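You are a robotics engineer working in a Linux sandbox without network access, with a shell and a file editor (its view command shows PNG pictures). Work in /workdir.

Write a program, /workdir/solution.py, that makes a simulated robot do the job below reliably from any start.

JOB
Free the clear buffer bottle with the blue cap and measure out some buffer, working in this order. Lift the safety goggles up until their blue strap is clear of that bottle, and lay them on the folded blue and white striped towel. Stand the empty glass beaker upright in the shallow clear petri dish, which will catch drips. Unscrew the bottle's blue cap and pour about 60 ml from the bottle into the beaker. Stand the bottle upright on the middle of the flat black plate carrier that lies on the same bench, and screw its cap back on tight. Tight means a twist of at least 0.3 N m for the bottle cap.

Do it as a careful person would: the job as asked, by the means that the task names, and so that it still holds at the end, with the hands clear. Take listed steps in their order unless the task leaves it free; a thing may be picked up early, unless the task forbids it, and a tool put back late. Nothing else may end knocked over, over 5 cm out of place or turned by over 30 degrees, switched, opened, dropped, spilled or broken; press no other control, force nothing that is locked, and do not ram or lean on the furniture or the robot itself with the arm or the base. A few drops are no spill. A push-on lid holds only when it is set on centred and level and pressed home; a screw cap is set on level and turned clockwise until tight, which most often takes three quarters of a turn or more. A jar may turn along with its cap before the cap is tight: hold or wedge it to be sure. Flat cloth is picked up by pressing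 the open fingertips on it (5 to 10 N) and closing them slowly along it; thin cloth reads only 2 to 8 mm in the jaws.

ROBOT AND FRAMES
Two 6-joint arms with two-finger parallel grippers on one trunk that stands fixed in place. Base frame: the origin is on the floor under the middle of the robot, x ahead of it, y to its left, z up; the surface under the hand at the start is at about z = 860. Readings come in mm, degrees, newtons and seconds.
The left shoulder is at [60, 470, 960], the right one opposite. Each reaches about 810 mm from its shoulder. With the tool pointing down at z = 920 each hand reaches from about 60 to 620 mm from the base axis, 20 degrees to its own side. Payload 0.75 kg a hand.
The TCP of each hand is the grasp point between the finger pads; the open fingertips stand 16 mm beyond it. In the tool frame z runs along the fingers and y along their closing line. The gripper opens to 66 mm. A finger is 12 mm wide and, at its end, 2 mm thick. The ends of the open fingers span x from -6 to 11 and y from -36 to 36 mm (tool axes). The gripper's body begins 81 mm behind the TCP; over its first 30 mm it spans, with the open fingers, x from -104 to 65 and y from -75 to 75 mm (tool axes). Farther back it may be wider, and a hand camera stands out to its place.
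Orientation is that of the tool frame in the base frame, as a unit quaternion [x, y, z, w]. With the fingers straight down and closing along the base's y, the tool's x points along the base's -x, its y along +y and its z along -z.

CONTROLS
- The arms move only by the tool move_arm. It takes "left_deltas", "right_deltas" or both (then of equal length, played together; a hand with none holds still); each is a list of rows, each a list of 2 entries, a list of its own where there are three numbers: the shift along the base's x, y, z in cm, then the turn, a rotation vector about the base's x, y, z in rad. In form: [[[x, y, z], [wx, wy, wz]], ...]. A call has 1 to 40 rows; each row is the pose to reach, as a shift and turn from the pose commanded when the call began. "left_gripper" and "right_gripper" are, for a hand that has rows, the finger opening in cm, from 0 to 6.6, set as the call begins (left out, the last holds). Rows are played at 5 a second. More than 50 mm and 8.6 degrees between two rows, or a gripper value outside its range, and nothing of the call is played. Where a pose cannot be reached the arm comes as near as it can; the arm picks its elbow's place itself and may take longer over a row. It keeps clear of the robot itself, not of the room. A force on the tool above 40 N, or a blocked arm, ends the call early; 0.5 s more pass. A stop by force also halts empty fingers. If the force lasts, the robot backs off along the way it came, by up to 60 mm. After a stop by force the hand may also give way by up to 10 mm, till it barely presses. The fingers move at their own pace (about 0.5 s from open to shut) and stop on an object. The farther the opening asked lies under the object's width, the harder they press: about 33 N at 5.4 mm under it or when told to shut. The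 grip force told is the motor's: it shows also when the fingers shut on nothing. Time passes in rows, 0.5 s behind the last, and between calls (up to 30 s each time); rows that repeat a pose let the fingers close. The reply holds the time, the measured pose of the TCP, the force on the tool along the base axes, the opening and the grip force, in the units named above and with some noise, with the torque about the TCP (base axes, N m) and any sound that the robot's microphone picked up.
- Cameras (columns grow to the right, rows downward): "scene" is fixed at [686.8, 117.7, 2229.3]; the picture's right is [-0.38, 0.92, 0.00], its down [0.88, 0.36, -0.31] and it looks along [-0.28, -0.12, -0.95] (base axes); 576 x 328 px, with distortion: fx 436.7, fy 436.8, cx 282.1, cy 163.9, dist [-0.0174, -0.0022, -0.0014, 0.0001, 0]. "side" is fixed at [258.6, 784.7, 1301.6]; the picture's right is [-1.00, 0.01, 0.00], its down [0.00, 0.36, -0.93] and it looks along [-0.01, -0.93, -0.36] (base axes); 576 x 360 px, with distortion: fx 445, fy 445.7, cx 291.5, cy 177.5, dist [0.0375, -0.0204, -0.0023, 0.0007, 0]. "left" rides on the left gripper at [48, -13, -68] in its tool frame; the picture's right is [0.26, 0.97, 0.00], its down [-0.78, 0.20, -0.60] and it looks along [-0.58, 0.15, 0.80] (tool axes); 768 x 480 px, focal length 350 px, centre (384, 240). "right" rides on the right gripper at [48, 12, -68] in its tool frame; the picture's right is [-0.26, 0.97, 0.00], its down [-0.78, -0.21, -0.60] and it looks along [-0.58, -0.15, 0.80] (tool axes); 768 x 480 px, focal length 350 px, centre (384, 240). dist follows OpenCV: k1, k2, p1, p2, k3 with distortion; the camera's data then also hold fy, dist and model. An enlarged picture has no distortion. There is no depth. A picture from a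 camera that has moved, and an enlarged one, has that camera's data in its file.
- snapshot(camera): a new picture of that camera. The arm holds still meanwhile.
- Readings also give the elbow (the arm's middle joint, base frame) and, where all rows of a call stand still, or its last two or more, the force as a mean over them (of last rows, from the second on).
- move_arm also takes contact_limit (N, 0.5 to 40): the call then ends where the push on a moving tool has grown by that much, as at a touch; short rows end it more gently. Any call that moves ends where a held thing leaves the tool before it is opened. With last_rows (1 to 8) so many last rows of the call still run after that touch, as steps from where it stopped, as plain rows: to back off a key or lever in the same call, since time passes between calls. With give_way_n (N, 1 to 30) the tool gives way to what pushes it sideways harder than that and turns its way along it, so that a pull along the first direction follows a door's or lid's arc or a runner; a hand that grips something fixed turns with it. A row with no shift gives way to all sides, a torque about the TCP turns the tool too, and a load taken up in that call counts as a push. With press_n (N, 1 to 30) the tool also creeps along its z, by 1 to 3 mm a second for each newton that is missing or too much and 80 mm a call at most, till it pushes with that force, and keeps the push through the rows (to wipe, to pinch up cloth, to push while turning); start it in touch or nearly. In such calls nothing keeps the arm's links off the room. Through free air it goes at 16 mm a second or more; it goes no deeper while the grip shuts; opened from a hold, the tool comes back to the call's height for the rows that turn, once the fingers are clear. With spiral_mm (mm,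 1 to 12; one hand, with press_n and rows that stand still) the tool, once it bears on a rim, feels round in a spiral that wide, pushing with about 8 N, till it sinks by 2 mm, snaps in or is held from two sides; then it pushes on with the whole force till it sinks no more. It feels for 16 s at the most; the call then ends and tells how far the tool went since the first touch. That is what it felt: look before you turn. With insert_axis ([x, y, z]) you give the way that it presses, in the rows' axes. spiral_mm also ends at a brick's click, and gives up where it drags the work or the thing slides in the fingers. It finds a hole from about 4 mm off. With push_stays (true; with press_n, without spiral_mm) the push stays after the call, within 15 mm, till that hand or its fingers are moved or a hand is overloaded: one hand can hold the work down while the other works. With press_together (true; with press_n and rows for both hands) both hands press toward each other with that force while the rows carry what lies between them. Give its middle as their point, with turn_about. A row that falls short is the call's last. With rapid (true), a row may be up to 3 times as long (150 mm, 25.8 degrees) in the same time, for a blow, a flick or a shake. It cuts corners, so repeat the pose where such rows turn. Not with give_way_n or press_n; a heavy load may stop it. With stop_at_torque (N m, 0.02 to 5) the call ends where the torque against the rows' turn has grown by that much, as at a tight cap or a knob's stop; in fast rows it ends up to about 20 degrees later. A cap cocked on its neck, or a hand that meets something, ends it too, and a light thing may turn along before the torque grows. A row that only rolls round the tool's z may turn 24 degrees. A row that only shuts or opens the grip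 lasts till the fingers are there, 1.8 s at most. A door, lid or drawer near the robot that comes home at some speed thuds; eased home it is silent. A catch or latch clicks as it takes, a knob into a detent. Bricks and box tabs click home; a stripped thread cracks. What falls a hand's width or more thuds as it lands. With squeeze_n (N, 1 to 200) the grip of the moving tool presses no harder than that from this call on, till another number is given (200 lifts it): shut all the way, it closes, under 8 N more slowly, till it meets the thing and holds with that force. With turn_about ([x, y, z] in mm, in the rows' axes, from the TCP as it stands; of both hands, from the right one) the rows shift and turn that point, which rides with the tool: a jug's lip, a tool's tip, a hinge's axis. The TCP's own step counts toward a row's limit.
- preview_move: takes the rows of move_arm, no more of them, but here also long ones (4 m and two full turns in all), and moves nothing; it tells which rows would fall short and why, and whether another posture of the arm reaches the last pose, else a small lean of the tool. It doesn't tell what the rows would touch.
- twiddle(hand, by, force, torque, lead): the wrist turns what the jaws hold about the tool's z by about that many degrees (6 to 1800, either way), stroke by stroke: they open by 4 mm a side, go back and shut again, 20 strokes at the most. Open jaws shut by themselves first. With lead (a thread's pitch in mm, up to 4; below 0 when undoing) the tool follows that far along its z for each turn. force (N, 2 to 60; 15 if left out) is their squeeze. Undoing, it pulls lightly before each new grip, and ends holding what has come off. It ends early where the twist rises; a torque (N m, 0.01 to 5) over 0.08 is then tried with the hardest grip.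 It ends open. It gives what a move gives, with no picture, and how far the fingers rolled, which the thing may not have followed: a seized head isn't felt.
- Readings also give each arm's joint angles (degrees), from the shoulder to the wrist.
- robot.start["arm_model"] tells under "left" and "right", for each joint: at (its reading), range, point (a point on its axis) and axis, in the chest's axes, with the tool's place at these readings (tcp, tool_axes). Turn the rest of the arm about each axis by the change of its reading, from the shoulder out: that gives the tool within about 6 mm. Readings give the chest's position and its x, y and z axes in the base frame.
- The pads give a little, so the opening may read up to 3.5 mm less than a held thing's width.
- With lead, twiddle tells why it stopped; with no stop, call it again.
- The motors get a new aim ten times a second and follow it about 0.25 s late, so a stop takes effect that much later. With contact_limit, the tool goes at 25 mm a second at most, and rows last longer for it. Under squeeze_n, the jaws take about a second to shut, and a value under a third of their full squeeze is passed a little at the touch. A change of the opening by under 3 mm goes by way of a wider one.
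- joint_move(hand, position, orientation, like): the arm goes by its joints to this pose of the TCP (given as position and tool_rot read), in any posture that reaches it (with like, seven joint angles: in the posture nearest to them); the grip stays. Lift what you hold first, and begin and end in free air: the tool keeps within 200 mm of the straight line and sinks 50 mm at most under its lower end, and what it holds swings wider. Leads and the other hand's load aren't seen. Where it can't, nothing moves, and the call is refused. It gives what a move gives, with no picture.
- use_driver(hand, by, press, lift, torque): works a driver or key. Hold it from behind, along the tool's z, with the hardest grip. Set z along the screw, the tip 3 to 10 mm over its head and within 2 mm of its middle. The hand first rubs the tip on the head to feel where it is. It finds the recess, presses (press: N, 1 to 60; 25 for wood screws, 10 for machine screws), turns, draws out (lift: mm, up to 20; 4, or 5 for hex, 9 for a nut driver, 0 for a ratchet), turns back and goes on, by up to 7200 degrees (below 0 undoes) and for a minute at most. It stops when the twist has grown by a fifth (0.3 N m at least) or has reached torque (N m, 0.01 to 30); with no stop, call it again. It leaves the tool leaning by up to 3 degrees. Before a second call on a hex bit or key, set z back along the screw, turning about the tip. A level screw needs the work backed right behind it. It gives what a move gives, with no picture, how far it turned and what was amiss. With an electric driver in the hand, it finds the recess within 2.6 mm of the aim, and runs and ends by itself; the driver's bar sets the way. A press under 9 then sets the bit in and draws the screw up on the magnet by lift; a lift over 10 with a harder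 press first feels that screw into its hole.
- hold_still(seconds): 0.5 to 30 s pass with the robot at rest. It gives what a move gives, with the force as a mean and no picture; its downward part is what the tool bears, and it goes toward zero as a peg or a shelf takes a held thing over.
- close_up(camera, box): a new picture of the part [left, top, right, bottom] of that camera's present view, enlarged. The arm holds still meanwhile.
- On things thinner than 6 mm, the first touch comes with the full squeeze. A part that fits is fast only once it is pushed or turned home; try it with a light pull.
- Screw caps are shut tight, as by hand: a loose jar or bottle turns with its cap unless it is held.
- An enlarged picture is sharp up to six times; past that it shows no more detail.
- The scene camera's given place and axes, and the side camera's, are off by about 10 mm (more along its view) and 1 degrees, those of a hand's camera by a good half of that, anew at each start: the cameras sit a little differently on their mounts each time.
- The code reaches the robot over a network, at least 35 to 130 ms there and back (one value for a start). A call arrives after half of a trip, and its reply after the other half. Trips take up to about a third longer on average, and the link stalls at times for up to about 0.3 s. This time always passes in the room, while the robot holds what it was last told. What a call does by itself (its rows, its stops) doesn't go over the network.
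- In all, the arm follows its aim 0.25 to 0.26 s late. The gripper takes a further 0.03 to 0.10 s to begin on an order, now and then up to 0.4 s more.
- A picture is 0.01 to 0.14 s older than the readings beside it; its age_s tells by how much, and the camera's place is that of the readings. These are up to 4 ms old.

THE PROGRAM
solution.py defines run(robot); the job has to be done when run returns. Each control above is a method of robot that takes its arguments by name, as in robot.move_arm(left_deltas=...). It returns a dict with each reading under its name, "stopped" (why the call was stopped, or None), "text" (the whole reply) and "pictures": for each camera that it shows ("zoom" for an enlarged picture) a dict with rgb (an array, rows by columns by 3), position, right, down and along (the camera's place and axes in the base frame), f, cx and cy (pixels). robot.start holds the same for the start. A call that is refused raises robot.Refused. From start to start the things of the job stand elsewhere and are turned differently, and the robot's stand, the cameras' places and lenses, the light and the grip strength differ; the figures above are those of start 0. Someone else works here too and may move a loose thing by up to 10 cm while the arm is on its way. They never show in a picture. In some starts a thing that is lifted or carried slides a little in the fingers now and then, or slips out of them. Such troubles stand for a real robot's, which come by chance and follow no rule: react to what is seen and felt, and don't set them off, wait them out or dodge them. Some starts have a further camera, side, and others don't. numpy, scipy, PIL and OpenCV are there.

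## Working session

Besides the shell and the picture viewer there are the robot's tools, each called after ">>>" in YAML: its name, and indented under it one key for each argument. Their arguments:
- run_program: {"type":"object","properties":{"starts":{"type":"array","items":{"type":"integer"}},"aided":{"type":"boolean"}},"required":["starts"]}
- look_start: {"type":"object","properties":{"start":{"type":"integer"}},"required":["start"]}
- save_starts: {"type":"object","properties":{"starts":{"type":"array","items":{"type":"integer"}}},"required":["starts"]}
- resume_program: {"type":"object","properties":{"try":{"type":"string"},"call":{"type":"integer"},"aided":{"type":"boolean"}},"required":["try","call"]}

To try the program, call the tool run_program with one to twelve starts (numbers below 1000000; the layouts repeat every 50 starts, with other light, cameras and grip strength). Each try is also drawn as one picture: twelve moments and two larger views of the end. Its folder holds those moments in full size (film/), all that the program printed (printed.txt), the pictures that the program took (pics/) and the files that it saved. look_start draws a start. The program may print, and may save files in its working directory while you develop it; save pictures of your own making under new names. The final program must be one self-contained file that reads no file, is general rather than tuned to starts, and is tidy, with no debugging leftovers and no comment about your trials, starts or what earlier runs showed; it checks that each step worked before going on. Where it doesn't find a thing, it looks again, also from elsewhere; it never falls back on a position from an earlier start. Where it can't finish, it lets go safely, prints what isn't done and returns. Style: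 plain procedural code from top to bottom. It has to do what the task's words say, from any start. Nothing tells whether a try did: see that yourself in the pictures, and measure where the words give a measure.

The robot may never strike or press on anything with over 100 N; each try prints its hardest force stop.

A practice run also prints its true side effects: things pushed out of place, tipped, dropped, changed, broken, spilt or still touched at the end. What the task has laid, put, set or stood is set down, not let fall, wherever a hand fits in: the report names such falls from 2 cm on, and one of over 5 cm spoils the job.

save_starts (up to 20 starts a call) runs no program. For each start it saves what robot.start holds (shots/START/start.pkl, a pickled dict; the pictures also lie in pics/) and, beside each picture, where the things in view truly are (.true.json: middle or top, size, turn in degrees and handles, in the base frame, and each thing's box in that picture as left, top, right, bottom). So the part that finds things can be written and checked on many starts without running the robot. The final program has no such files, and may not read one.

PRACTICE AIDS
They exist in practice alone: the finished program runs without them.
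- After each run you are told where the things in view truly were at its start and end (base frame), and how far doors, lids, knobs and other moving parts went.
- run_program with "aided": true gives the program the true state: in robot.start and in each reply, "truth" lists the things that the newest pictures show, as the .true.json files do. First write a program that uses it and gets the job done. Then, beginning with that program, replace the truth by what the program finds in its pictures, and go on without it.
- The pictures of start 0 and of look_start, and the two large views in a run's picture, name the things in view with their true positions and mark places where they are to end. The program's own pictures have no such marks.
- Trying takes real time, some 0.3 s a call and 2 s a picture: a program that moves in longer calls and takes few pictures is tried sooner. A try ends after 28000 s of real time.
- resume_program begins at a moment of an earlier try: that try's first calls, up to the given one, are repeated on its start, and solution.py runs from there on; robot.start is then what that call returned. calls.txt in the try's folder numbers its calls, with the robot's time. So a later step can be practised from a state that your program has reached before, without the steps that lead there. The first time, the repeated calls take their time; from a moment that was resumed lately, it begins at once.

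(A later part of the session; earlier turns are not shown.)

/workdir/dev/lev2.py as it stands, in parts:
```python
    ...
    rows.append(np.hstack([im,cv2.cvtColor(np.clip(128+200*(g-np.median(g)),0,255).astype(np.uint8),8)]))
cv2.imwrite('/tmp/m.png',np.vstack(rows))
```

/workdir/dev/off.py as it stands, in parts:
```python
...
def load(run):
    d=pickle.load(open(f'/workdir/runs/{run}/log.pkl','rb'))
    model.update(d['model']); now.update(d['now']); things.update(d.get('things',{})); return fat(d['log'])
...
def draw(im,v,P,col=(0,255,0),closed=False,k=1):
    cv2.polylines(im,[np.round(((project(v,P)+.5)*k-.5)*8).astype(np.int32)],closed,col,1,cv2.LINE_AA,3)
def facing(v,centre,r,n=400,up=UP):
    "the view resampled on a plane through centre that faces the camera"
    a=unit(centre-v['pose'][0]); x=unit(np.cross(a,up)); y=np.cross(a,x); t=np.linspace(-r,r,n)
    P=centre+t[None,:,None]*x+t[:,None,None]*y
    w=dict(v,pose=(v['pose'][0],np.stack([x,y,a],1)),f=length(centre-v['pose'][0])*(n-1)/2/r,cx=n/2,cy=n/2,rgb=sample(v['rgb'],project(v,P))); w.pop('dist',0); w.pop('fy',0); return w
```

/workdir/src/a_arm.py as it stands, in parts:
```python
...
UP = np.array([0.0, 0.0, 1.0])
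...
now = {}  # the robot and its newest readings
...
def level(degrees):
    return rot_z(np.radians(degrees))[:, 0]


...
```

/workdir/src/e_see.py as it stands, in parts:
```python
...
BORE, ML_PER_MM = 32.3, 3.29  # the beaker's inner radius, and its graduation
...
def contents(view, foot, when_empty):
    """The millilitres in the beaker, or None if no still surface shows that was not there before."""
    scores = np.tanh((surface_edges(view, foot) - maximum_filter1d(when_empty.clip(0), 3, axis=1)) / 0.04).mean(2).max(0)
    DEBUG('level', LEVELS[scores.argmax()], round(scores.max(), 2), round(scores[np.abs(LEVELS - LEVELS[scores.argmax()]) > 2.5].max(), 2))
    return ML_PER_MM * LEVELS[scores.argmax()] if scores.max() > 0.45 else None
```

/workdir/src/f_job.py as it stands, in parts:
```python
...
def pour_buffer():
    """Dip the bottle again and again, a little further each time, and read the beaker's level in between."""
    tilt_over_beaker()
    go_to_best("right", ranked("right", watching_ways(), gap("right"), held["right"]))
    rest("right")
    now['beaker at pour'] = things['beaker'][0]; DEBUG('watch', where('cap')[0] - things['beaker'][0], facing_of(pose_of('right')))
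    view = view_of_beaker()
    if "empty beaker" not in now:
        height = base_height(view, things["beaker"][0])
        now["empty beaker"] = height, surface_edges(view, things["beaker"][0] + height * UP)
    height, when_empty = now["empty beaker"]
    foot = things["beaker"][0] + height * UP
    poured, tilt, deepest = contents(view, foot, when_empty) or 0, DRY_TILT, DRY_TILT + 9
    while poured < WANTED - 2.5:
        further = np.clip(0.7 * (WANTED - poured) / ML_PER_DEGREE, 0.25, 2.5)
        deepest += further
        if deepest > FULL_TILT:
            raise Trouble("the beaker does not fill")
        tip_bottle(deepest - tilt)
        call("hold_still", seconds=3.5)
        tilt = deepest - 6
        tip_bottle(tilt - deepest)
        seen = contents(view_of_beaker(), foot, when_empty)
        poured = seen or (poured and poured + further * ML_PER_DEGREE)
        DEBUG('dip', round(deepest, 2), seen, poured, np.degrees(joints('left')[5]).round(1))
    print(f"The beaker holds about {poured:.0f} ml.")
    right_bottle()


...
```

>>> run_program:
  starts: [54,101,62,126,109,61,84,89,80,67]
  aided: true

```text
start 54: the program ran to its end; ended at 753 s after 385 calls; force stops 0; side effects: none; picture: runs/044_start54/film.png
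truly, at the start (base frame, mm): safety goggles middle [465.0, 50.0, 897.0], turned -90.0 degrees; blotting towel top [422.0, -187.0, 876.0], turned -13.0 degrees; lab beaker middle [401.0, 260.0, 907.0], turned -168.0 degrees; petri dish top [533.0, 255.0, 864.0], turned 10.0 degrees; buffer bottle middle [475.0, 50.0, 934.0], turned -90.0 degrees; bench carrier top [628.0, -216.0, 884.0], turned -109.0 degrees; bottle cap middle [475.0, 50.0, 1003.0], turned -90.0 degrees; blotting towel middle [422.0, -187.0, 868.0], turned -13.0 degrees; petri dish middle [533.0, 255.0, 867.0], turned 10.0 degrees
truly, at the end (base frame, mm): safety goggles middle [423.0, -183.0, 913.0], turned -100.0 degrees; blotting towel top [422.0, -187.0, 876.0], turned -13.0 degrees; lab beaker middle [537.0, 250.0, 911.0], turned -160.0 degrees; petri dish top [534.0, 254.0, 864.0], turned 11.0 degrees; buffer bottle middle [629.0, -196.0, 958.0], turned -80.0 degrees; bench carrier top [624.0, -202.0, 884.0], turned -79.0 degrees
truly, parts that move: bench plate reader open key slides from 0 (shut) to 3 (open) mm: -0 at the start, -0 to -0 on the way, -0 at the end; bench plate reader read key slides from 0 (shut) to 3 (open) mm: -0 at the start, -0 to -0 on the way, -0 at the end; bench plate reader tray slides from 0 (shut) to 190 (open) mm: 0 at the start, 0 to 0 on the way, 0 at the end; dispenser wash key slides from 0 (shut) to 3 (open) mm: -0 at the start, -0 to -0 on the way, -0 at the end; barcode scan key slides from 0 (shut) to 3 (open) mm: -0 at the start, -0 to -0 on the way, -0 at the end; dispenser fill key slides from 0 (shut) to 3 (open) mm: -0 at the start, -0 to -0 on the way, -0 at the end; incubator door turns from 0 (shut) to 115 (open) degrees: 0 at the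 start, 0 to 0 on the way, 0 at the end
The beaker holds about 59 ml.

start 101: the program ran to its end; ended at 725 s after 364 calls; force stops 0; side effects: none; picture: runs/044_start101/film.png
truly, at the start (base frame, mm): safety goggles middle [365.0, 100.0, 897.0], turned -90.0 degrees; blotting towel top [309.0, -239.0, 876.0], turned -144.0 degrees; lab beaker middle [286.0, 252.0, 907.0], turned 100.0 degrees; petri dish top [423.0, 307.0, 864.0], turned -27.0 degrees; buffer bottle middle [375.0, 100.0, 934.0], turned -90.0 degrees; bench carrier top [586.0, -4.0, 884.0], turned -87.0 degrees; bottle cap middle [375.0, 100.0, 1003.0], turned -90.0 degrees; petri dish middle [423.0, 307.0, 867.0], turned -27.0 degrees; blotting towel middle [309.0, -239.0, 868.0], turned -144.0 degrees; teaching block middle [550.0, -560.0, 877.0], turned -82.0 degrees; plate lid middle [570.0, 220.0, 872.0], turned -6.0 degrees; microplate middle [570.0, 220.0, 867.0], turned -6.0 degrees; incubator door middle [728.0, -477.0, 1034.0], turned to 0.0 degrees (shut 0.0, open 115.0)
truly, at the end (base frame, mm): safety goggles middle [312.0, -231.0, 913.0], turned -52.0 degrees; blotting towel top [309.0, -239.0, 876.0], turned -144.0 degrees; lab beaker middle [423.0, 307.0, 911.0], turned 120.0 degrees; petri dish top [423.0, 307.0, 864.0], turned -27.0 degrees; buffer bottle middle [581.0, -16.0, 958.0], turned -96.0 degrees; bench carrier top [582.0, -15.0, 884.0], turned -86.0 degrees
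truly, parts that move: incubator door turns from 0 (shut) to 115 (open) degrees: 0 at the start, 0 to 0 on the way, 0 at the end; barcode scan key slides from 0 (shut) to 3 (open) mm: -0 at the start, -0 to -0 on the way, -0 at the end; bench plate reader open key slides from 0 (shut) to 3 (open) mm: -0 at the start, -0 to -0 on the way, -0 at the end; bench plate reader read key slides from 0 (shut) to 3 (open) mm: -0 at the start, -0 to -0 on the way, -0 at the end; bench plate reader tray slides from 0 (shut) to 190 (open) mm: 0 at the start, 0 to 0 on the way, 0 at the end; dispenser wash key slides from 0 (shut) to 3 (open) mm: -0 at the start, -0 to -0 on the way, -0 at the end; dispenser fill key slides from 0 (shut) to 3 (open) mm: -0 at the start, -0 to -0 on the way, -0 at the end; incubator heat key slides from 0 (shut) to 3 (open) mm: -0 at the start, -0 to -0 on the way, -0 at the end
The beaker holds about 59 ml.

start 62: the program ran to its end; ended at 703 s after 387 calls; force stops 0; side effects: none; picture: runs/044_start62/film.png
truly, at the start (base frame, mm): safety goggles middle [365.0, -50.0, 897.0], turned -90.0 degrees; blotting towel top [318.0, -363.0, 876.0], turned 162.0 degrees; lab beaker middle [397.0, 233.0, 907.0], turned 11.0 degrees; petri dish top [447.0, 107.0, 864.0], turned -12.0 degrees; buffer bottle middle [375.0, -50.0, 934.0], turned -90.0 degrees; bench carrier top [527.0, -115.0, 884.0], turned 8.0 degrees; bottle cap middle [375.0, -50.0, 1003.0], turned -90.0 degrees; petri dish middle [447.0, 107.0, 867.0], turned -12.0 degrees; plate carrier middle [526.0, -110.0, 875.0], turned 8.0 degrees; blotting towel middle [318.0, -363.0, 868.0], turned 162.0 degrees; plate lid middle [570.0, 70.0, 872.0],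 turned -6.0 degrees; microplate middle [570.0, 70.0, 867.0], turned -6.0 degrees; plate nest middle [570.0, 260.0, 872.0], turned -90.0 degrees
truly, at the end (base frame, mm): safety goggles middle [316.0, -360.0, 914.0], turned -44.0 degrees; blotting towel top [318.0, -363.0, 876.0], turned 162.0 degrees; lab beaker middle [449.0, 106.0, 911.0], turned 5.0 degrees; petri dish top [447.0, 106.0, 864.0], turned -12.0 degrees; buffer bottle middle [507.0, -112.0, 958.0], turned -80.0 degrees; bench carrier top [505.0, -115.0, 884.0], turned 8.0 degrees; blotting towel middle [318.0, -363.0, 868.0], turned 162.0 degrees
truly, parts that move: dispenser wash key slides from 0 (shut) to 3 (open) mm: -0 at the start, -0 to -0 on the way, -0 at the end; dispenser fill key slides from 0 (shut) to 3 (open) mm: -0 at the start, -0 to -0 on the way, -0 at the end; barcode scan key slides from 0 (shut) to 3 (open) mm: -0 at the start, -0 to -0 on the way, -0 at the end; bench plate reader open key slides from 0 (shut) to 3 (open) mm: -0 at the start, -0 to -0 on the way, -0 at the end; bench plate reader tray slides from 0 (shut) to 190 (open) mm: 0 at the start, 0 to 0 on the way, 0 at the end; dispenser volume dial turns from 0 (shut) to 180 (open) degrees: 0 at the start, 0 to 0 on the way, 0 at the end; bench plate reader read key slides from 0 (shut) to 3 (open) mm: -0 at the start, -0 to -0 on the way, -0 at the end; incubator door turns from 0 (shut) to 115 (open) degrees: 0 at the start, 0 to 0 on the way, 0 at the end
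The beaker holds about 58 ml.

start 126: the program ran to its end; ended at 731 s after 373 calls; force stops 0; side effects: none; picture: runs/044_start126/film.png
truly, at the start (base frame, mm): safety goggles middle [415.0, -100.0, 897.0], turned -90.0 degrees; blotting towel top [327.0, -295.0, 876.0], turned -101.0 degrees; lab beaker middle [326.0, 121.0, 907.0], turned -48.0 degrees; petri dish top [433.0, 203.0, 864.0], turned -90.0 degrees; buffer bottle middle [425.0, -100.0, 934.0], turned -90.0 degrees; bench carrier top [610.0, -209.0, 884.0], turned -130.0 degrees; bottle cap middle [425.0, -100.0, 1003.0], turned -90.0 degrees; blotting towel middle [327.0, -295.0, 868.0], turned -101.0 degrees; petri dish middle [433.0, 203.0, 867.0], turned -90.0 degrees; plate carrier middle [614.0, -212.0, 875.0], turned -130.0 degrees; microplate middle [640.0, 500.0, 867.0], turned -86.0 degrees
truly, at the end (base frame, mm): safety goggles middle [327.0, -284.0, 914.0], turned -78.0 degrees; blotting towel top [327.0, -295.0, 876.0], turned -101.0 degrees; lab beaker middle [435.0, 203.0, 911.0], turned -30.0 degrees; petri dish top [433.0, 202.0, 864.0], turned -91.0 degrees; buffer bottle middle [602.0, -189.0, 958.0], turned -78.0 degrees; bench carrier top [603.0, -192.0, 884.0], turned -122.0 degrees
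truly, parts that move: dispenser wash key slides from 0 (shut) to 3 (open) mm: -0 at the start, -0 to -0 on the way, -0 at the end; dispenser fill key slides from 0 (shut) to 3 (open) mm: -0 at the start, -0 to -0 on the way, -0 at the end; barcode scan key slides from 0 (shut) to 3 (open) mm: -0 at the start, -0 to -0 on the way, -0 at the end; bench plate reader open key slides from 0 (shut) to 3 (open) mm: -0 at the start, -0 to -0 on the way, -0 at the end; bench plate reader read key slides from 0 (shut) to 3 (open) mm: -0 at the start, -0 to -0 on the way, -0 at the end; bench plate reader tray slides from 0 (shut) to 190 (open) mm: 0 at the start, 0 to 0 on the way, 0 at the end; dispenser volume dial turns from 0 (shut) to 180 (open) degrees: 0 at the start, 0 to 0 on the way, 0 at the end
The beaker holds about 64 ml.

start 109: the program ran to its end; ended at 749 s after 393 calls; force stops 0; side effects: none; picture: runs/044_start109/film.png
truly, at the start (base frame, mm): safety goggles middle [415.0, 0.0, 897.0], turned -90.0 degrees; blotting towel top [375.0, -200.0, 876.0], turned -90.0 degrees; lab beaker middle [324.0, 280.0, 907.0], turned -136.0 degrees; petri dish top [477.0, 162.0, 864.0], turned 45.0 degrees; buffer bottle middle [425.0, 0.0, 934.0], turned -90.0 degrees; bench carrier top [553.0, -239.0, 884.0], turned -3.0 degrees; bottle cap middle [425.0, 0.0, 1003.0], turned -90.0 degrees; blotting towel middle [375.0, -200.0, 868.0], turned -90.0 degrees; petri dish middle [477.0, 162.0, 867.0], turned 45.0 degrees; plate carrier middle [553.0, -234.0, 875.0], turned -3.0 degrees; plate lid middle [620.0, 120.0, 872.0], turned -6.0 degrees; microplate middle [620.0, 120.0, 867.0], turned -6.0 degrees; plate nest middle [620.0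, 310.0, 872.0], turned -90.0 degrees
truly, at the end (base frame, mm): safety goggles middle [373.0, -187.0, 914.0], turned -110.0 degrees; blotting towel top [375.0, -200.0, 876.0], turned -90.0 degrees; lab beaker middle [484.0, 159.0, 911.0], turned -159.0 degrees; petri dish top [479.0, 158.0, 864.0], turned 47.0 degrees; buffer bottle middle [557.0, -228.0, 958.0], turned -75.0 degrees; bench carrier top [557.0, -227.0, 884.0], turned -6.0 degrees
truly, parts that move: barcode scan key slides from 0 (shut) to 3 (open) mm: -0 at the start, -0 to -0 on the way, -0 at the end; dispenser wash key slides from 0 (shut) to 3 (open) mm: -0 at the start, -0 to -0 on the way, -0 at the end; bench plate reader open key slides from 0 (shut) to 3 (open) mm: -0 at the start, -0 to -0 on the way, -0 at the end; dispenser fill key slides from 0 (shut) to 3 (open) mm: -0 at the start, -0 to -0 on the way, -0 at the end; bench plate reader read key slides from 0 (shut) to 3 (open) mm: -0 at the start, -0 to -0 on the way, -0 at the end; bench plate reader tray slides from 0 (shut) to 190 (open) mm: 0 at the start, 0 to 0 on the way, 0 at the end; incubator door turns from 0 (shut) to 115 (open) degrees: 0 at the start, 0 to 0 on the way, 0 at the end
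move_beaker: the beaker does not sink into the dish
The beaker holds about 58 ml.

start 61: the program ran to its end; ended at 663 s after 351 calls; force stops 0; side effects: none; picture: runs/044_start61/film.png
truly, at the start (base frame, mm): safety goggles middle [365.0, 50.0, 897.0], turned -90.0 degrees; blotting towel top [273.0, -197.0, 876.0], turned 108.0 degrees; lab beaker middle [240.0, 218.0, 907.0], turned -49.0 degrees; petri dish top [404.0, 237.0, 864.0], turned 151.0 degrees; buffer bottle middle [375.0, 50.0, 934.0], turned -90.0 degrees; bench carrier top [567.0, -35.0, 884.0], turned -89.0 degrees; bottle cap middle [375.0, 50.0, 1003.0], turned -90.0 degrees; petri dish middle [404.0, 237.0, 867.0], turned 151.0 degrees; plate lid middle [570.0, 170.0, 872.0], turned -6.0 degrees; blotting towel middle [273.0, -197.0, 868.0], turned 108.0 degrees; microplate middle [570.0, 170.0, 867.0], turned -6.0 degrees; teaching block middle [550.0, -610.0, 877.0], turned -82.0 degrees; plate nest middle [570.0, 360.0, 872.0], turned -90.0 degrees; bench plate reader open key middle [671.0, -278.0, 1042.0], slid to -0.0 (shut 0.0, open 3.0); incubator door middle [728.0, -527.0, 1034.0], turned to 0.0 degrees (shut 0.0, open 115.0)
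truly, at the end (base frame, mm): safety goggles middle [265.0, -191.0, 914.0], turned -65.0 degrees; blotting towel top [273.0, -197.0, 876.0], turned 108.0 degrees; lab beaker middle [403.0, 238.0, 911.0], turned -29.0 degrees; petri dish top [404.0, 237.0, 864.0], turned 151.0 degrees; buffer bottle middle [544.0, -53.0, 958.0], turned -99.0 degrees; bench carrier top [545.0, -47.0, 884.0], turned -88.0 degrees
truly, parts that move: bench plate reader open key slides from 0 (shut) to 3 (open) mm: -0 at the start, -0 to -0 on the way, -0 at the end; incubator door turns from 0 (shut) to 115 (open) degrees: 0 at the start, 0 to 0 on the way, 0 at the end; barcode scan key slides from 0 (shut) to 3 (open) mm: -0 at the start, -0 to -0 on the way, -0 at the end; dispenser wash key slides from 0 (shut) to 3 (open) mm: -0 at the start, -0 to -0 on the way, -0 at the end; bench plate reader read key slides from 0 (shut) to 3 (open) mm: -0 at the start, -0 to -0 on the way, -0 at the end; bench plate reader tray slides from 0 (shut) to 190 (open) mm: 0 at the start, 0 to 0 on the way, 0 at the end; dispenser fill key slides from 0 (shut) to 3 (open) mm: -0 at the start, -0 to -0 on the way, -0 at the end; incubator heat key slides from 0 (shut) to 3 (open) mm: -0 at the start, -0 to -0 on the way, -0 at the end
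The beaker holds about 62 ml.

start 84: the program ran to its end; ended at 713 s after 387 calls; force stops 0; side effects: none; picture: runs/044_start84/film.png
truly, at the start (base frame, mm): safety goggles middle [365.0, 50.0, 897.0], turned -90.0 degrees; blotting towel top [344.0, -229.0, 876.0], turned -33.0 degrees; lab beaker middle [256.0, 246.0, 907.0], turned -50.0 degrees; petri dish top [447.0, 208.0, 864.0], turned -157.0 degrees; buffer bottle middle [375.0, 50.0, 934.0], turned -90.0 degrees; bench carrier top [571.0, -17.0, 884.0], turned -147.0 degrees; bottle cap middle [375.0, 50.0, 1003.0], turned -90.0 degrees; petri dish middle [447.0, 208.0, 867.0], turned -157.0 degrees; blotting towel middle [344.0, -229.0, 868.0], turned -33.0 degrees; plate lid middle [570.0, 170.0, 872.0], turned -6.0 degrees; microplate middle [570.0, 170.0, 867.0], turned -6.0 degrees; teaching block middle [550.0, -610.0, 877.0], turned -82.0 degrees; plate nest middle [570.0, 360.0, 872.0], turned -90.0 degrees; bench plate reader open key middle [671.0, -278.0, 1042.0], slid to -0.0 (shut 0.0, open 3.0); plate carrier middle [574.0, -21.0, 875.0], turned -147.0 degrees; incubator door middle [728.0, -527.0, 1034.0], turned to 0.0 degrees (shut 0.0, open 115.0)
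truly, at the end (base frame, mm): safety goggles middle [336.0, -225.0, 914.0], turned -51.0 degrees; blotting towel top [344.0, -229.0, 876.0], turned -33.0 degrees; lab beaker middle [448.0, 210.0, 911.0], turned -36.0 degrees; petri dish top [448.0, 208.0, 864.0], turned -158.0 degrees; buffer bottle middle [563.0, -20.0, 958.0], turned -99.0 degrees; bench carrier top [563.0, -23.0, 884.0], turned -145.0 degrees
truly, parts that move: bench plate reader open key slides from 0 (shut) to 3 (open) mm: -0 at the start, -0 to -0 on the way, -0 at the end; incubator door turns from 0 (shut) to 115 (open) degrees: 0 at the start, 0 to 0 on the way, 0 at the end; barcode scan key slides from 0 (shut) to 3 (open) mm: -0 at the start, -0 to -0 on the way, -0 at the end; dispenser wash key slides from 0 (shut) to 3 (open) mm: -0 at the start, -0 to -0 on the way, -0 at the end; bench plate reader read key slides from 0 (shut) to 3 (open) mm: -0 at the start, -0 to -0 on the way, -0 at the end; bench plate reader tray slides from 0 (shut) to 190 (open) mm: 0 at the start, 0 to 0 on the way, 0 at the end; dispenser fill key slides from 0 (shut) to 3 (open) mm: -0 at the start, -0 to -0 on the way, -0 at the end
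The beaker holds about 63 ml.

start 89: the program ran to its end; ended at 675 s after 339 calls; force stops 0; side effects: none; picture: runs/044_start89/film.png
truly, at the start (base frame, mm): safety goggles middle [365.0, 0.0, 897.0], turned -90.0 degrees; blotting towel top [275.0, -263.0, 876.0], turned -16.0 degrees; lab beaker middle [239.0, 316.0, 907.0], turned 148.0 degrees; petri dish top [405.0, 272.0, 864.0], turned 179.0 degrees; buffer bottle middle [375.0, 0.0, 934.0], turned -90.0 degrees; bench carrier top [529.0, -138.0, 884.0], turned -180.0 degrees; bottle cap middle [375.0, 0.0, 1003.0], turned -90.0 degrees; blotting towel middle [275.0, -263.0, 868.0], turned -16.0 degrees; petri dish middle [405.0, 272.0, 867.0], turned 179.0 degrees; plate carrier middle [529.0, -143.0, 875.0], turned -180.0 degrees; plate lid middle [570.0, 120.0, 872.0], turned -6.0 degrees; microplate middle [570.0, 120.0, 867.0], turned -6.0 degrees
truly, at the end (base frame, mm): safety goggles middle [273.0, -257.0, 914.0], turned -66.0 degrees; blotting towel top [275.0, -263.0, 876.0], turned -16.0 degrees; lab beaker middle [409.0, 270.0, 911.0], turned 163.0 degrees; petri dish top [405.0, 271.0, 864.0], turned 178.0 degrees; buffer bottle middle [520.0, -124.0, 958.0], turned -104.0 degrees; bench carrier top [518.0, -126.0, 884.0], turned -180.0 degrees
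truly, parts that move: dispenser wash key slides from 0 (shut) to 3 (open) mm: -0 at the start, -0 to -0 on the way, -0 at the end; barcode scan key slides from 0 (shut) to 3 (open) mm: -0 at the start, -0 to -0 on the way, -0 at the end; dispenser fill key slides from 0 (shut) to 3 (open) mm: -0 at the start, -0 to -0 on the way, -0 at the end; bench plate reader open key slides from 0 (shut) to 3 (open) mm: -0 at the start, -0 to -0 on the way, -0 at the end; bench plate reader read key slides from 0 (shut) to 3 (open) mm: -0 at the start, -0 to -0 on the way, -0 at the end; bench plate reader tray slides from 0 (shut) to 190 (open) mm: 0 at the start, 0 to 0 on the way, 0 at the end; incubator door turns from 0 (shut) to 115 (open) degrees: 0 at the start, 0 to 0 on the way, 0 at the end
The beaker holds about 59 ml.

start 80: the program ran to its end; ended at 787 s after 402 calls; force stops 0; side effects: none; picture: runs/044_start80/film.png
truly, at the start (base frame, mm): safety goggles middle [415.0, 0.0, 897.0], turned -90.0 degrees; blotting towel top [314.0, -297.0, 876.0], turned 179.0 degrees; lab beaker middle [280.0, 214.0, 907.0], turned 180.0 degrees; petri dish top [470.0, 286.0, 864.0], turned -25.0 degrees; buffer bottle middle [425.0, 0.0, 934.0], turned -90.0 degrees; bench carrier top [628.0, -75.0, 884.0], turned -67.0 degrees; bottle cap middle [425.0, 0.0, 1003.0], turned -90.0 degrees; blotting towel middle [314.0, -297.0, 868.0], turned 179.0 degrees; petri dish middle [470.0, 286.0, 867.0], turned -25.0 degrees
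truly, at the end (base frame, mm): safety goggles middle [308.0, -299.0, 914.0], turned -58.0 degrees; blotting towel top [314.0, -297.0, 876.0], turned 179.0 degrees; lab beaker middle [472.0, 288.0, 911.0], turned -157.0 degrees; petri dish top [470.0, 286.0, 864.0], turned -25.0 degrees; buffer bottle middle [618.0, -69.0, 958.0], turned -101.0 degrees; bench carrier top [618.0, -72.0, 884.0], turned -65.0 degrees
truly, parts that move: barcode scan key slides from 0 (shut) to 3 (open) mm: -0 at the start, -0 to -0 on the way, -0 at the end; dispenser wash key slides from 0 (shut) to 3 (open) mm: -0 at the start, -0 to -0 on the way, -0 at the end; bench plate reader open key slides from 0 (shut) to 3 (open) mm: -0 at the start, -0 to -0 on the way, -0 at the end; dispenser fill key slides from 0 (shut) to 3 (open) mm: -0 at the start, -0 to -0 on the way, -0 at the end; bench plate reader read key slides from 0 (shut) to 3 (open) mm: -0 at the start, -0 to -0 on the way, -0 at the end; bench plate reader tray slides from 0 (shut) to 190 (open) mm: 0 at the start, 0 to 0 on the way, 0 at the end; incubator door turns from 0 (shut) to 115 (open) degrees: 0 at the start, 0 to 0 on the way, 0 at the end
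pour_buffer: the left arm was stopped on its way
The beaker holds about 65 ml.

start 67: the program ran to its end; ended at 716 s after 372 calls; force stops 0; side effects: none; picture: runs/044_start67/film.png
truly, at the start (base frame, mm): safety goggles middle [365.0, 0.0, 897.0], turned -90.0 degrees; blotting towel top [287.0, -191.0, 876.0], turned 9.0 degrees; lab beaker middle [259.0, 258.0, 907.0], turned 166.0 degrees; petri dish top [408.0, 209.0, 864.0], turned 7.0 degrees; buffer bottle middle [375.0, 0.0, 934.0], turned -90.0 degrees; bench carrier top [563.0, -108.0, 884.0], turned -65.0 degrees; bottle cap middle [375.0, 0.0, 1003.0], turned -90.0 degrees; petri dish middle [408.0, 209.0, 867.0], turned 7.0 degrees; blotting towel middle [287.0, -191.0, 868.0], turned 9.0 degrees; bench plate reader open key middle [671.0, -328.0, 1042.0], slid to -0.0 (shut 0.0, open 3.0); teaching block middle [550.0, -660.0, 877.0], turned -82.0 degrees; plate lid middle [570.0, 120.0, 872.0], turned -6.0 degrees; microplate middle [570.0, 120.0, 867.0], turned -6.0 degrees
truly, at the end (base frame, mm): safety goggles middle [285.0, -183.0, 914.0], turned -77.0 degrees; blotting towel top [287.0, -191.0, 876.0], turned 9.0 degrees; lab beaker middle [412.0, 202.0, 911.0], turned 177.0 degrees; petri dish top [409.0, 207.0, 864.0], turned 6.0 degrees; buffer bottle middle [548.0, -92.0, 958.0], turned -101.0 degrees; bench carrier top [553.0, -95.0, 884.0], turned -64.0 degrees
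truly, parts that move: bench plate reader open key slides from 0 (shut) to 3 (open) mm: -0 at the start, -0 to -0 on the way, -0 at the end; barcode scan key slides from 0 (shut) to 3 (open) mm: -0 at the start, -0 to -0 on the way, -0 at the end; dispenser wash key slides from 0 (shut) to 3 (open) mm: -0 at the start, -0 to -0 on the way, -0 at the end; dispenser fill key slides from 0 (shut) to 3 (open) mm: -0 at the start, -0 to -0 on the way, -0 at the end; bench plate reader read key slides from 0 (shut) to 3 (open) mm: -0 at the start, -0 to -0 on the way, -0 at the end; bench plate reader tray slides from 0 (shut) to 190 (open) mm: 0 at the start, 0 to 0 on the way, 0 at the end; incubator door turns from 0 (shut) to 115 (open) degrees: 0 at the start, 0 to 0 on the way, 0 at the end
pour_buffer: the bottle has slid in the fingers
The beaker holds about 63 ml.
```

```bash
cd /workdir; for s in 54 126 109 80 67; do echo == $s; grep -a -E "pressed|leg|\] end" runs/044_start$s/debug.txt | awk '/pressed/{print; n=0} /leg/{n++; if(n==3||n==6)print} /end/{print}' | sed 's/None//; s/\.0,/,/g; s/\([0-9]\.[0-9][0-9]\)[0-9]*/\1/g' | cut -c1-150; done; grep -a -B8 -A14 "retry" runs/044_start80/debug.txt | cut -c1-260
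```

```text
== 54
[227] pressed [ 0.6 -1.2  1.  -0.  -0.  -0.1] [15.8, 5.1, 22.3] ([629, -216, 884.0], -109, ) 15 40 [-4.02 -1.05 41.4 ] 6
[234]   leg [ 0.8  0.8  1.3 -0.  -0.2  0.1] [-15, -19.7, 22.7] ([628, -102, 884.0], -109, )
[242]   leg [ 0.8  0.8  1.5 -0.1  0.2  0.1] [17.8, 10.5, 18.6] ([536, -37, 884.0], -109, )
[684] pressed [-0.4 -0.4  0.8 -0.1 -0.   0.1] [2.2, 1.4, 33.1] ([536, -36, 884.0], -109, ) 72 30 [-54.6  -20.41  41.86] 6
[691]   leg [-1.4  2.1  0.9 -0.4  0.1 -0. ] [-25.8, -3.8, 22.2] ([620, -94, 884.0], -107, )
[698]   leg [ 4.1 -2.8  2.1 -1.3 -1.1  0.3] [18, 11.2, 18.9] ([613, -176, 884.0], -81, )
[734] pressed [-0.8  1.   0.9 -0.1 -0.1  0.1] [5.4, 5.5, 21.8] ([614, -176, 884.0], -80, ) 6 30 [-51.12 -27.22  41.86] 6
[738]   leg [-4.2  8.5  0.5  0.3  0.3  0.9] [-8.6, 7.6, 22.5] ([623, -180, 884.0], -80, )
[742]   leg [-1.   2.9  0.9 -0.   0.   0.2] [15.4, 14.3, 18.0] ([624, -202, 884.0], -79, )
[752] end 7.85 ([629, -196, 958.0], -80, 0) ([624, -202, 884.0], -79, )
== 126
[236] pressed [ 0.7 -1.   0.7 -0.1 -0.1 -0.2] [-14.7, -6.6, 19.3] ([611, -208, 884.0], -131, ) 43 30 [-0.78 -0.74 41.86] 6
[242]   leg [ 1.8 -3.   0.6 -0.1 -0.1  0.5] [17, 0.3, 20.2] ([566, -157, 884.0], -129, )
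[247]   leg [ 2.  -3.8  0.7 -0.2  0.   0.1] [11.3, -2.2, 18.7] ([522, -105, 884.0], -129, )
[707] pressed [-0.9  0.4  0.8 -0.   0.1  0.1] [-3.4, -3.3, 18.0] ([522, -105, 884.0], -129, ) -19 40 [-57.23  21.33  41.4 ] 6
[713]   leg [-3.   1.6  0.8  0.3  0.6 -0.2] [3.4, 14.9, 20.0] ([561, -148, 884.0], -125, )
[718]   leg [-2.   1.3  0.7  0.5  0.5  0. ] [4.8, 14.2, 20.7] ([603, -192, 884.0], -122, )
[730] end 3.84 ([602, -189, 958.0], -78, 0) ([603, -192, 884.0], -122, )
== 109
[276] pressed [ 0.9 -1.3  1.4 -0.  -0.2 -0.4] [-5.6, -4.7, 26.0] ([554, -238, 884.0], -3, ) 64 40 [-1.82 -3.74 41.4 ] 6
[282]   leg [ 2.2 -2.   1.4 -0.  -0.2 -0.4] [-16.1, -15.3, 24.3] ([556, -155, 884.0], -3, )
[288]   leg [ 1.5 -0.7  1.5  0.1 -0.1 -0.2] [-18.7, -19.3, 22.2] ([556, -70, 884.0], -3, )
[727] pressed [ 0.4 -0.3  1.7 -0.4 -0.8  0.5] [-7.5, -4, 26.1] ([556, -69, 884.0], -3, ) 72 40 [ 13.88 -58.83  41.4 ] 6
[733]   leg [-0.2 -1.   1.8 -1.2 -0.9  1.1] [15.5, 11.6, 15.7] ([556, -149, 884.0], -4, )
[739]   leg [ 0.8 -0.5  1.8 -1.4 -1.1  1.7] [12.5, 8.9, 15.5] ([557, -227, 884.0], -6, )
[748] end 2.01 ([557, -228, 958.0], -75, 0) ([557, -227, 884.0], -6, )
== 80
[222] pressed [ 1.  -0.6  1.   0.1 -0.2 -0.2] [-7.9, -5.6, 20.7] ([629, -74, 884.0], -67, ) 37 40 [-36.44 -16.59  41.4 ] 6
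[226]   leg [ 0.6  0.8  1.1 -0.1 -0.1  0. ] [18.6, 9.5, 17.1] ([588, -73, 884.0], -67, )
[231]   leg [-0.5  0.9  1.  -0.1 -0.   0. ] [17, 9.4, 15.7] ([547, -75, 884.0], -67, )
[766] pressed [-0.2  0.8  1.   0.1 -0.2  0. ] [-15.7, -11.8, 23.0] ([549, -74, 884.0], -67, ) 27 40 [-46.38 -39.54  41.4 ] 6
[770]   leg [-1.1  1.2  0.8  0.  -0.1 -0. ] [-21.4, -9.9, 21.7] ([583, -73, 884.0], -66, )
[775]   leg [-1.5  1.   0.7 -0.  -0.3  0.1] [-23.2, -10.5, 24.1] ([617, -72, 884.0], -66, )
[785] end 2.09 ([618, -69, 958.0], -101, 0) ([618, -72, 884.0], -65, )
== 67
[217] pressed [-0.8  0.5  0.2 -0.2  0.   0.2] [-1.5, -0.4, 27.7] ([564, -108, 884.0], -65, ) 37 30 [-0.85 -0.65 41.86] 6
[220]   leg [ 0.9 -0.8  0.2 -0.2  0.2  0.2] [16, 3.6, 19.4] ([554, -98, 884.0], -65, )
[224]   leg [ 0.8 -0.6  0.4 -0.2  0.1  0.2] [17.2, 5.7, 19.2] ([542, -85, 884.0], -64, )
[697] pressed [ 0.5 -0.8  0.4 -0.1  0.1 -0. ] [-13, -10.7, 23.3] ([542, -85, 884.0], -64, ) 27 40 [-44.34 -41.75  41.4 ] 6
[700]   leg [-1.6  1.4  0.5  0.1  0.1 -0.1] [-3.3, 6.4, 16.9] ([547, -90, 884.0], -64, )
[704]   leg [-2.8  2.9  0.1  0.3 -0.1  0.4] [-1.3, 10.9, 24.2] ([553, -95, 884.0], -64, )
[714] end 5.22 ([548, -92, 958.0], -101, 0) ([553, -95, 884.0], -64, )
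[318] pull [ 1.45 -0.12 11.31] [0.3, 0.6, -8.3] cap-b [ 1.  1. 89.] 288 tilt 0 1 b [424.0, 2.0, 934.0] -91
[320] pull [-2.14  1.24 28.66] [-4.9, -2.6, -8.1] cap-b [ -2.   2. 106.] 288 tilt 0 1 b [424.0, 2.0, 934.0] -91
[321] cap true-model [-1.3 -1.3  0.9] tilt true 1 model 1.0
[332] cpu 0.8
[332] MARK open_bottle call 180
[332] locate beaker 0.84 [471.13 291.28 864.  ] 0.0 ['scene'] true ([472.0, 288.0, 911.0], -157.0, 0)
[338] STOP move_arm stopped in row 6 (left hand): the held thing left the tool; the commanded pose is now the measured one
[338] SLID bottle [125.  -1.  31.] tilt off 0 z 934.0 gap 0.2
[338] retry pour_buffer the left arm was stopped on its way 
[342] lost bottle [423.12   4.78 988.04] ([425.0, -3.0, 934.0], -94.0, 0)
[352] locate carrier 0.91 [548.7  -72.67 860.  ] 23.0 ['scene'] true ([547.0, -75.0, 884.0], -67.0, None)
[352] locate beaker 0.84 [471.04 291.24 864.  ] 0.0 ['scene'] true ([472.0, 288.0, 911.0], -157.0, 0)
[352] locate towel 0.77 [ 317. -291.  860.] -0.0 ['scene'] true None
[352] locate dish 0.78 [471.31 287.93 860.  ] 0.0 ['scene'] true None
[352] locate bottle 0.91 [426.01  -1.16 860.  ] 0.0 ['scene'] true ([425.0, -3.0, 934.0], -94.0, 0)
[352] locate goggles 0.85 [ 308.53 -296.65  876.  ] 31.0 ['scene'] true ([308.0, -299.0, 914.0], -58.0, 1)
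[368] locate bottle 0.91 [426.08  -1.17 860.  ] 0.0 ['scene'] true ([425.0, -3.0, 934.0], -94.0, 0)
[376] take bottle 59.1 [ 0.1  0.9  0.4 -0.3  0.  -0.1] true-model [-1.5 -1.2  0. ] tilt true 0 model 0.0
[377] locate beaker 0.84 [471.1 291.3 864. ] 0.0 ['scene'] true ([472.0, 288.0, 911.0], -157.0, 0)
[389] pour (-23.494352500937968, -1) true-model [-0.6 -1.2  0.7] tilt true 0 model 0.2
[394] lip true-model [-0.6 -0.9  0.2] tilt true 60 model 60.0
[394] collar [ 0.2   0.85 -0.5 ] 0.7815096
[412] watch [-144.28 -146.25  105.21] 88.38178261915738
```

```bash
cd /workdir; grep -a -A40 "MARK open_bottle" runs/044_start67/debug.txt | grep -a -v -E "locate|level|dip" | cut -c1-160 | head -20; for d in runs/044*; do echo "$d trials $(grep -a -c 'over neck' $d/debug.txt) $(grep -a 'screw tight' $d/debug.txt | cut -c1-70) | $(grep -a 'sight cap' $d/debug.txt | awk '{printf "%s ",$4}') | $(grep -a '\] base' $d/debug.txt | cut -d']' -f2 | tr '\n' ' '| cut -c1-40)"; done; grep -a -h "SLID" runs/044*/debug.txt | grep -v cap | cut -c1-90
```

```text
[320] MARK open_bottle call 183
[322] SLID bottle [22.  0.  2.] tilt off 1 z 937.0 gap 59.3
[331] pour (-38.82576652142715, -1) true-model [ -2.6   3.5 -21.7] tilt true 1 model 0.4
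[336] lip true-model [ 9.1 18.3 -9.7] tilt true 60 model 59.9
[336] collar [ 11.83  16.23 -11.6 ] 0.74255615
[356] over [-0.7  0.3  2.5  0.1  0.2  0. ] true-model [-0.   3.4  2.4] tilt true 0 model 0.2
[357] down [-1.1  0.3 -1.9  0.2  0.1 -0.1] true-model [-0.8  3.3  1.8] tilt true 0 model 0.3
[361] sight collar 0.97 [0.38 1.11 0.  ] [374.05  -0.87 860.  ] ([374.0, 1.0, 934.0], -91.0, 0)
[366] take bottle 59.3 [-0.1  1.6 -0.6  0.   0.  -0.2] true-model [-0.7  2.4  0. ] tilt true 0 model 0.0
[366] retry pour_buffer the bottle has slid in the fingers 
[384] pour (-38.54730993778226, -1) true-model [-3.9  3.5  0. ] tilt true 1 model 0.3
[389] lip true-model [-3.2  4.4 -0.7] tilt true 60 model 60.2
[389] collar [-2.2   2.26 -0.23] 0.7385179
[405] watch [ -91.76 -100.41   75.39] -262.9058881769563
[408] base 4.0 0.7106943
[450] SLID bottle [-1. -0. -5.] tilt off 0 z 999.0 gap 58.0
[508] cpu 9.0
runs/044_start101 trials 2 [655] screw tight 285 [-0.06, 0.06, 1.18] cap-b [-2. -2. 69.] 354 tilt | 0.66 0.65  |  base 0.25 0.75537694 
runs/044_start109 trials 1 [677] screw tight 251 [-0.09, -0.22, -0.21] cap-b [ 0.  0. 70.] 337 ti | 0.81  |  base 2.25 0.71161866 
runs/044_start126 trials 1 [638] screw tight 272 [-0.04, -0.4, -0.67] cap-b [-1. -1. 70.] 6 tilt  | 0.85  |  base -0.25 0.72119397 
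runs/044_start54 trials 1 [637] screw tight 271 [-0.12, 0.09, 0.98] cap-b [-2. -2. 69.] 0 tilt 2 | 0.49  |  base 0.25 0.7454363 
runs/044_start61 trials 5 [636] screw tight 268 [-0.07, -0.27, -0.19] cap-b [-2. -1. 70.] 344 ti | 0.5 0.49 0.5 0.5 0.5  |  base 1.0 0.6905991 
runs/044_start62 trials 9 [662] screw tight 273 [-0.16, -0.1, 0.02] cap-b [-1. -1. 70.] 344 tilt | 0.12 0.13 0.12 0.1 0.12 0.12 0.13 0.12 0.11  |  base 0.75 0.4572696 
runs/044_start67 trials 1 [645] screw tight 250 [-0.07, 0.45, 0.78] cap-b [-1. -1. 70.] 2 tilt 1 | 0.89  |  base 4.0 0.7106943 
runs/044_start80 trials 1 [682] screw tight 266 [-0.04, 0.32, 1.09] cap-b [-2. -1. 69.] 350 tilt | 0.87  |  base -1.0 0.76713383 
runs/044_start84 trials 1 [609] screw tight 265 [-0.09, -0.47, -0.84] cap-b [-1. -1. 70.] 357 ti | 0.51  |  base 0.5 0.70353776 
runs/044_start89 trials 1 [600] screw tight 264 [0.02, -0.31, -0.69] cap-b [-2.  0. 69.] 3 tilt  | 0.91  |  base 1.25 0.7350807 
[120] SLID goggles [-5. -2. -4.] tilt off 8 z 918.0 gap 4.0
[516] SLID bottle [ 1. -1. -5.] tilt off 2 z 1036.0 gap 58.3
[349] SLID bottle [ 2.  1. -3.] tilt off 2 z 1084.0 gap 58.8
[470] SLID bottle [-0. -1. -3.] tilt off -1 z 997.0 gap 58.0
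[446] SLID bottle [ 0. -1. -4.] tilt off 0 z 997.0 gap 58.3
[118] SLID goggles [-2. -1. -3.] tilt off 8 z 919.0 gap 4.5
[322] SLID bottle [22.  0.  2.] tilt off 1 z 937.0 gap 59.3
[450] SLID bottle [-1. -0. -5.] tilt off 0 z 999.0 gap 58.0
[511] SLID bottle [ 2.  1. -5.] tilt off 3 z 1023.0 gap 56.8
[120] SLID goggles [-5. -1. -5.] tilt off 11 z 927.0 gap 3.8
[122] SLID goggles [-2. -1. -4.] tilt off 11 z 924.0 gap 3.5
[123] SLID goggles [-3. -1. -3.] tilt off 10 z 921.0 gap 4.0
[338] SLID bottle [125.  -1.  31.] tilt off 0 z 934.0 gap 0.2
[535] SLID bottle [ 2. -1. -3.] tilt off 2 z 1037.0 gap 58.6
[110] SLID goggles [1. 4. 4.] tilt off -1 z 1170.0 gap 4.4
[114] SLID goggles [-2.  3. -2.] tilt off 2 z 967.0 gap 4.4
[343] SLID bottle [-3.  3. -0.] tilt off -1 z 993.0 gap 59.3
[465] SLID bottle [ 3. -4.  1.] tilt off 0 z 985.0 gap 58.9
```

```bash
cd /workdir; grep -a "locate beaker" runs/044_start67/debug.txt | tail -3; cat > dev/v14.py <<'EOF'
"last pour picture of some runs, upright, with the datum and the level that was read"
from dev.v9 import *
import dev.off as O
O.DEBUG=lambda *a:None
ims=[]
for run in sys.argv[1:]:
    L=load(run); v=[v for t,v in L if t=='pour'][-1]; h,em=now['empty beaker']; foot=now['beaker at pour']+h*UP
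    ml=contents(v,foot,em); w=facing(v,foot+20*UP,48,560); im=bgr(w)
    for z,c in((0,(0,255,0)),(ml/ML_PER_MM,(0,0,255))):
        for a in range(0,360,15): draw(im,w,[foot+z*UP+BORE*level(a+k) for k in(0,3)],c)
    cv2.putText(im,'%s %.1f ml'%(run,ml),(5,20),0,.6,(255,255,255),1); ims.append(im[0:470])
ims+=[0*ims[0]]*(-len(ims)%3)
cv2.imwrite('/tmp/m.png',np.vstack([np.hstack(ims[k:k+3]) for k in range(0,len(ims),3)]))
EOF
python3 -m dev.v14 044_start67 044_start62 044_start109
```

```text
[320] locate beaker 0.9 [406.55 191.11 864.  ] 0.0 ['scene'] true ([411.0, 209.0, 911.0], 177.0, 0)
[370] locate beaker 0.87 [404.4 195.2 864. ] 0.0 ['scene'] true ([409.0, 206.0, 911.0], 177.0, 0)
[370] locate beaker 0.87 [404.79 195.27 864.  ] 0.0 ['scene'] true ([409.0, 206.0, 911.0], 177.0, 0)
```

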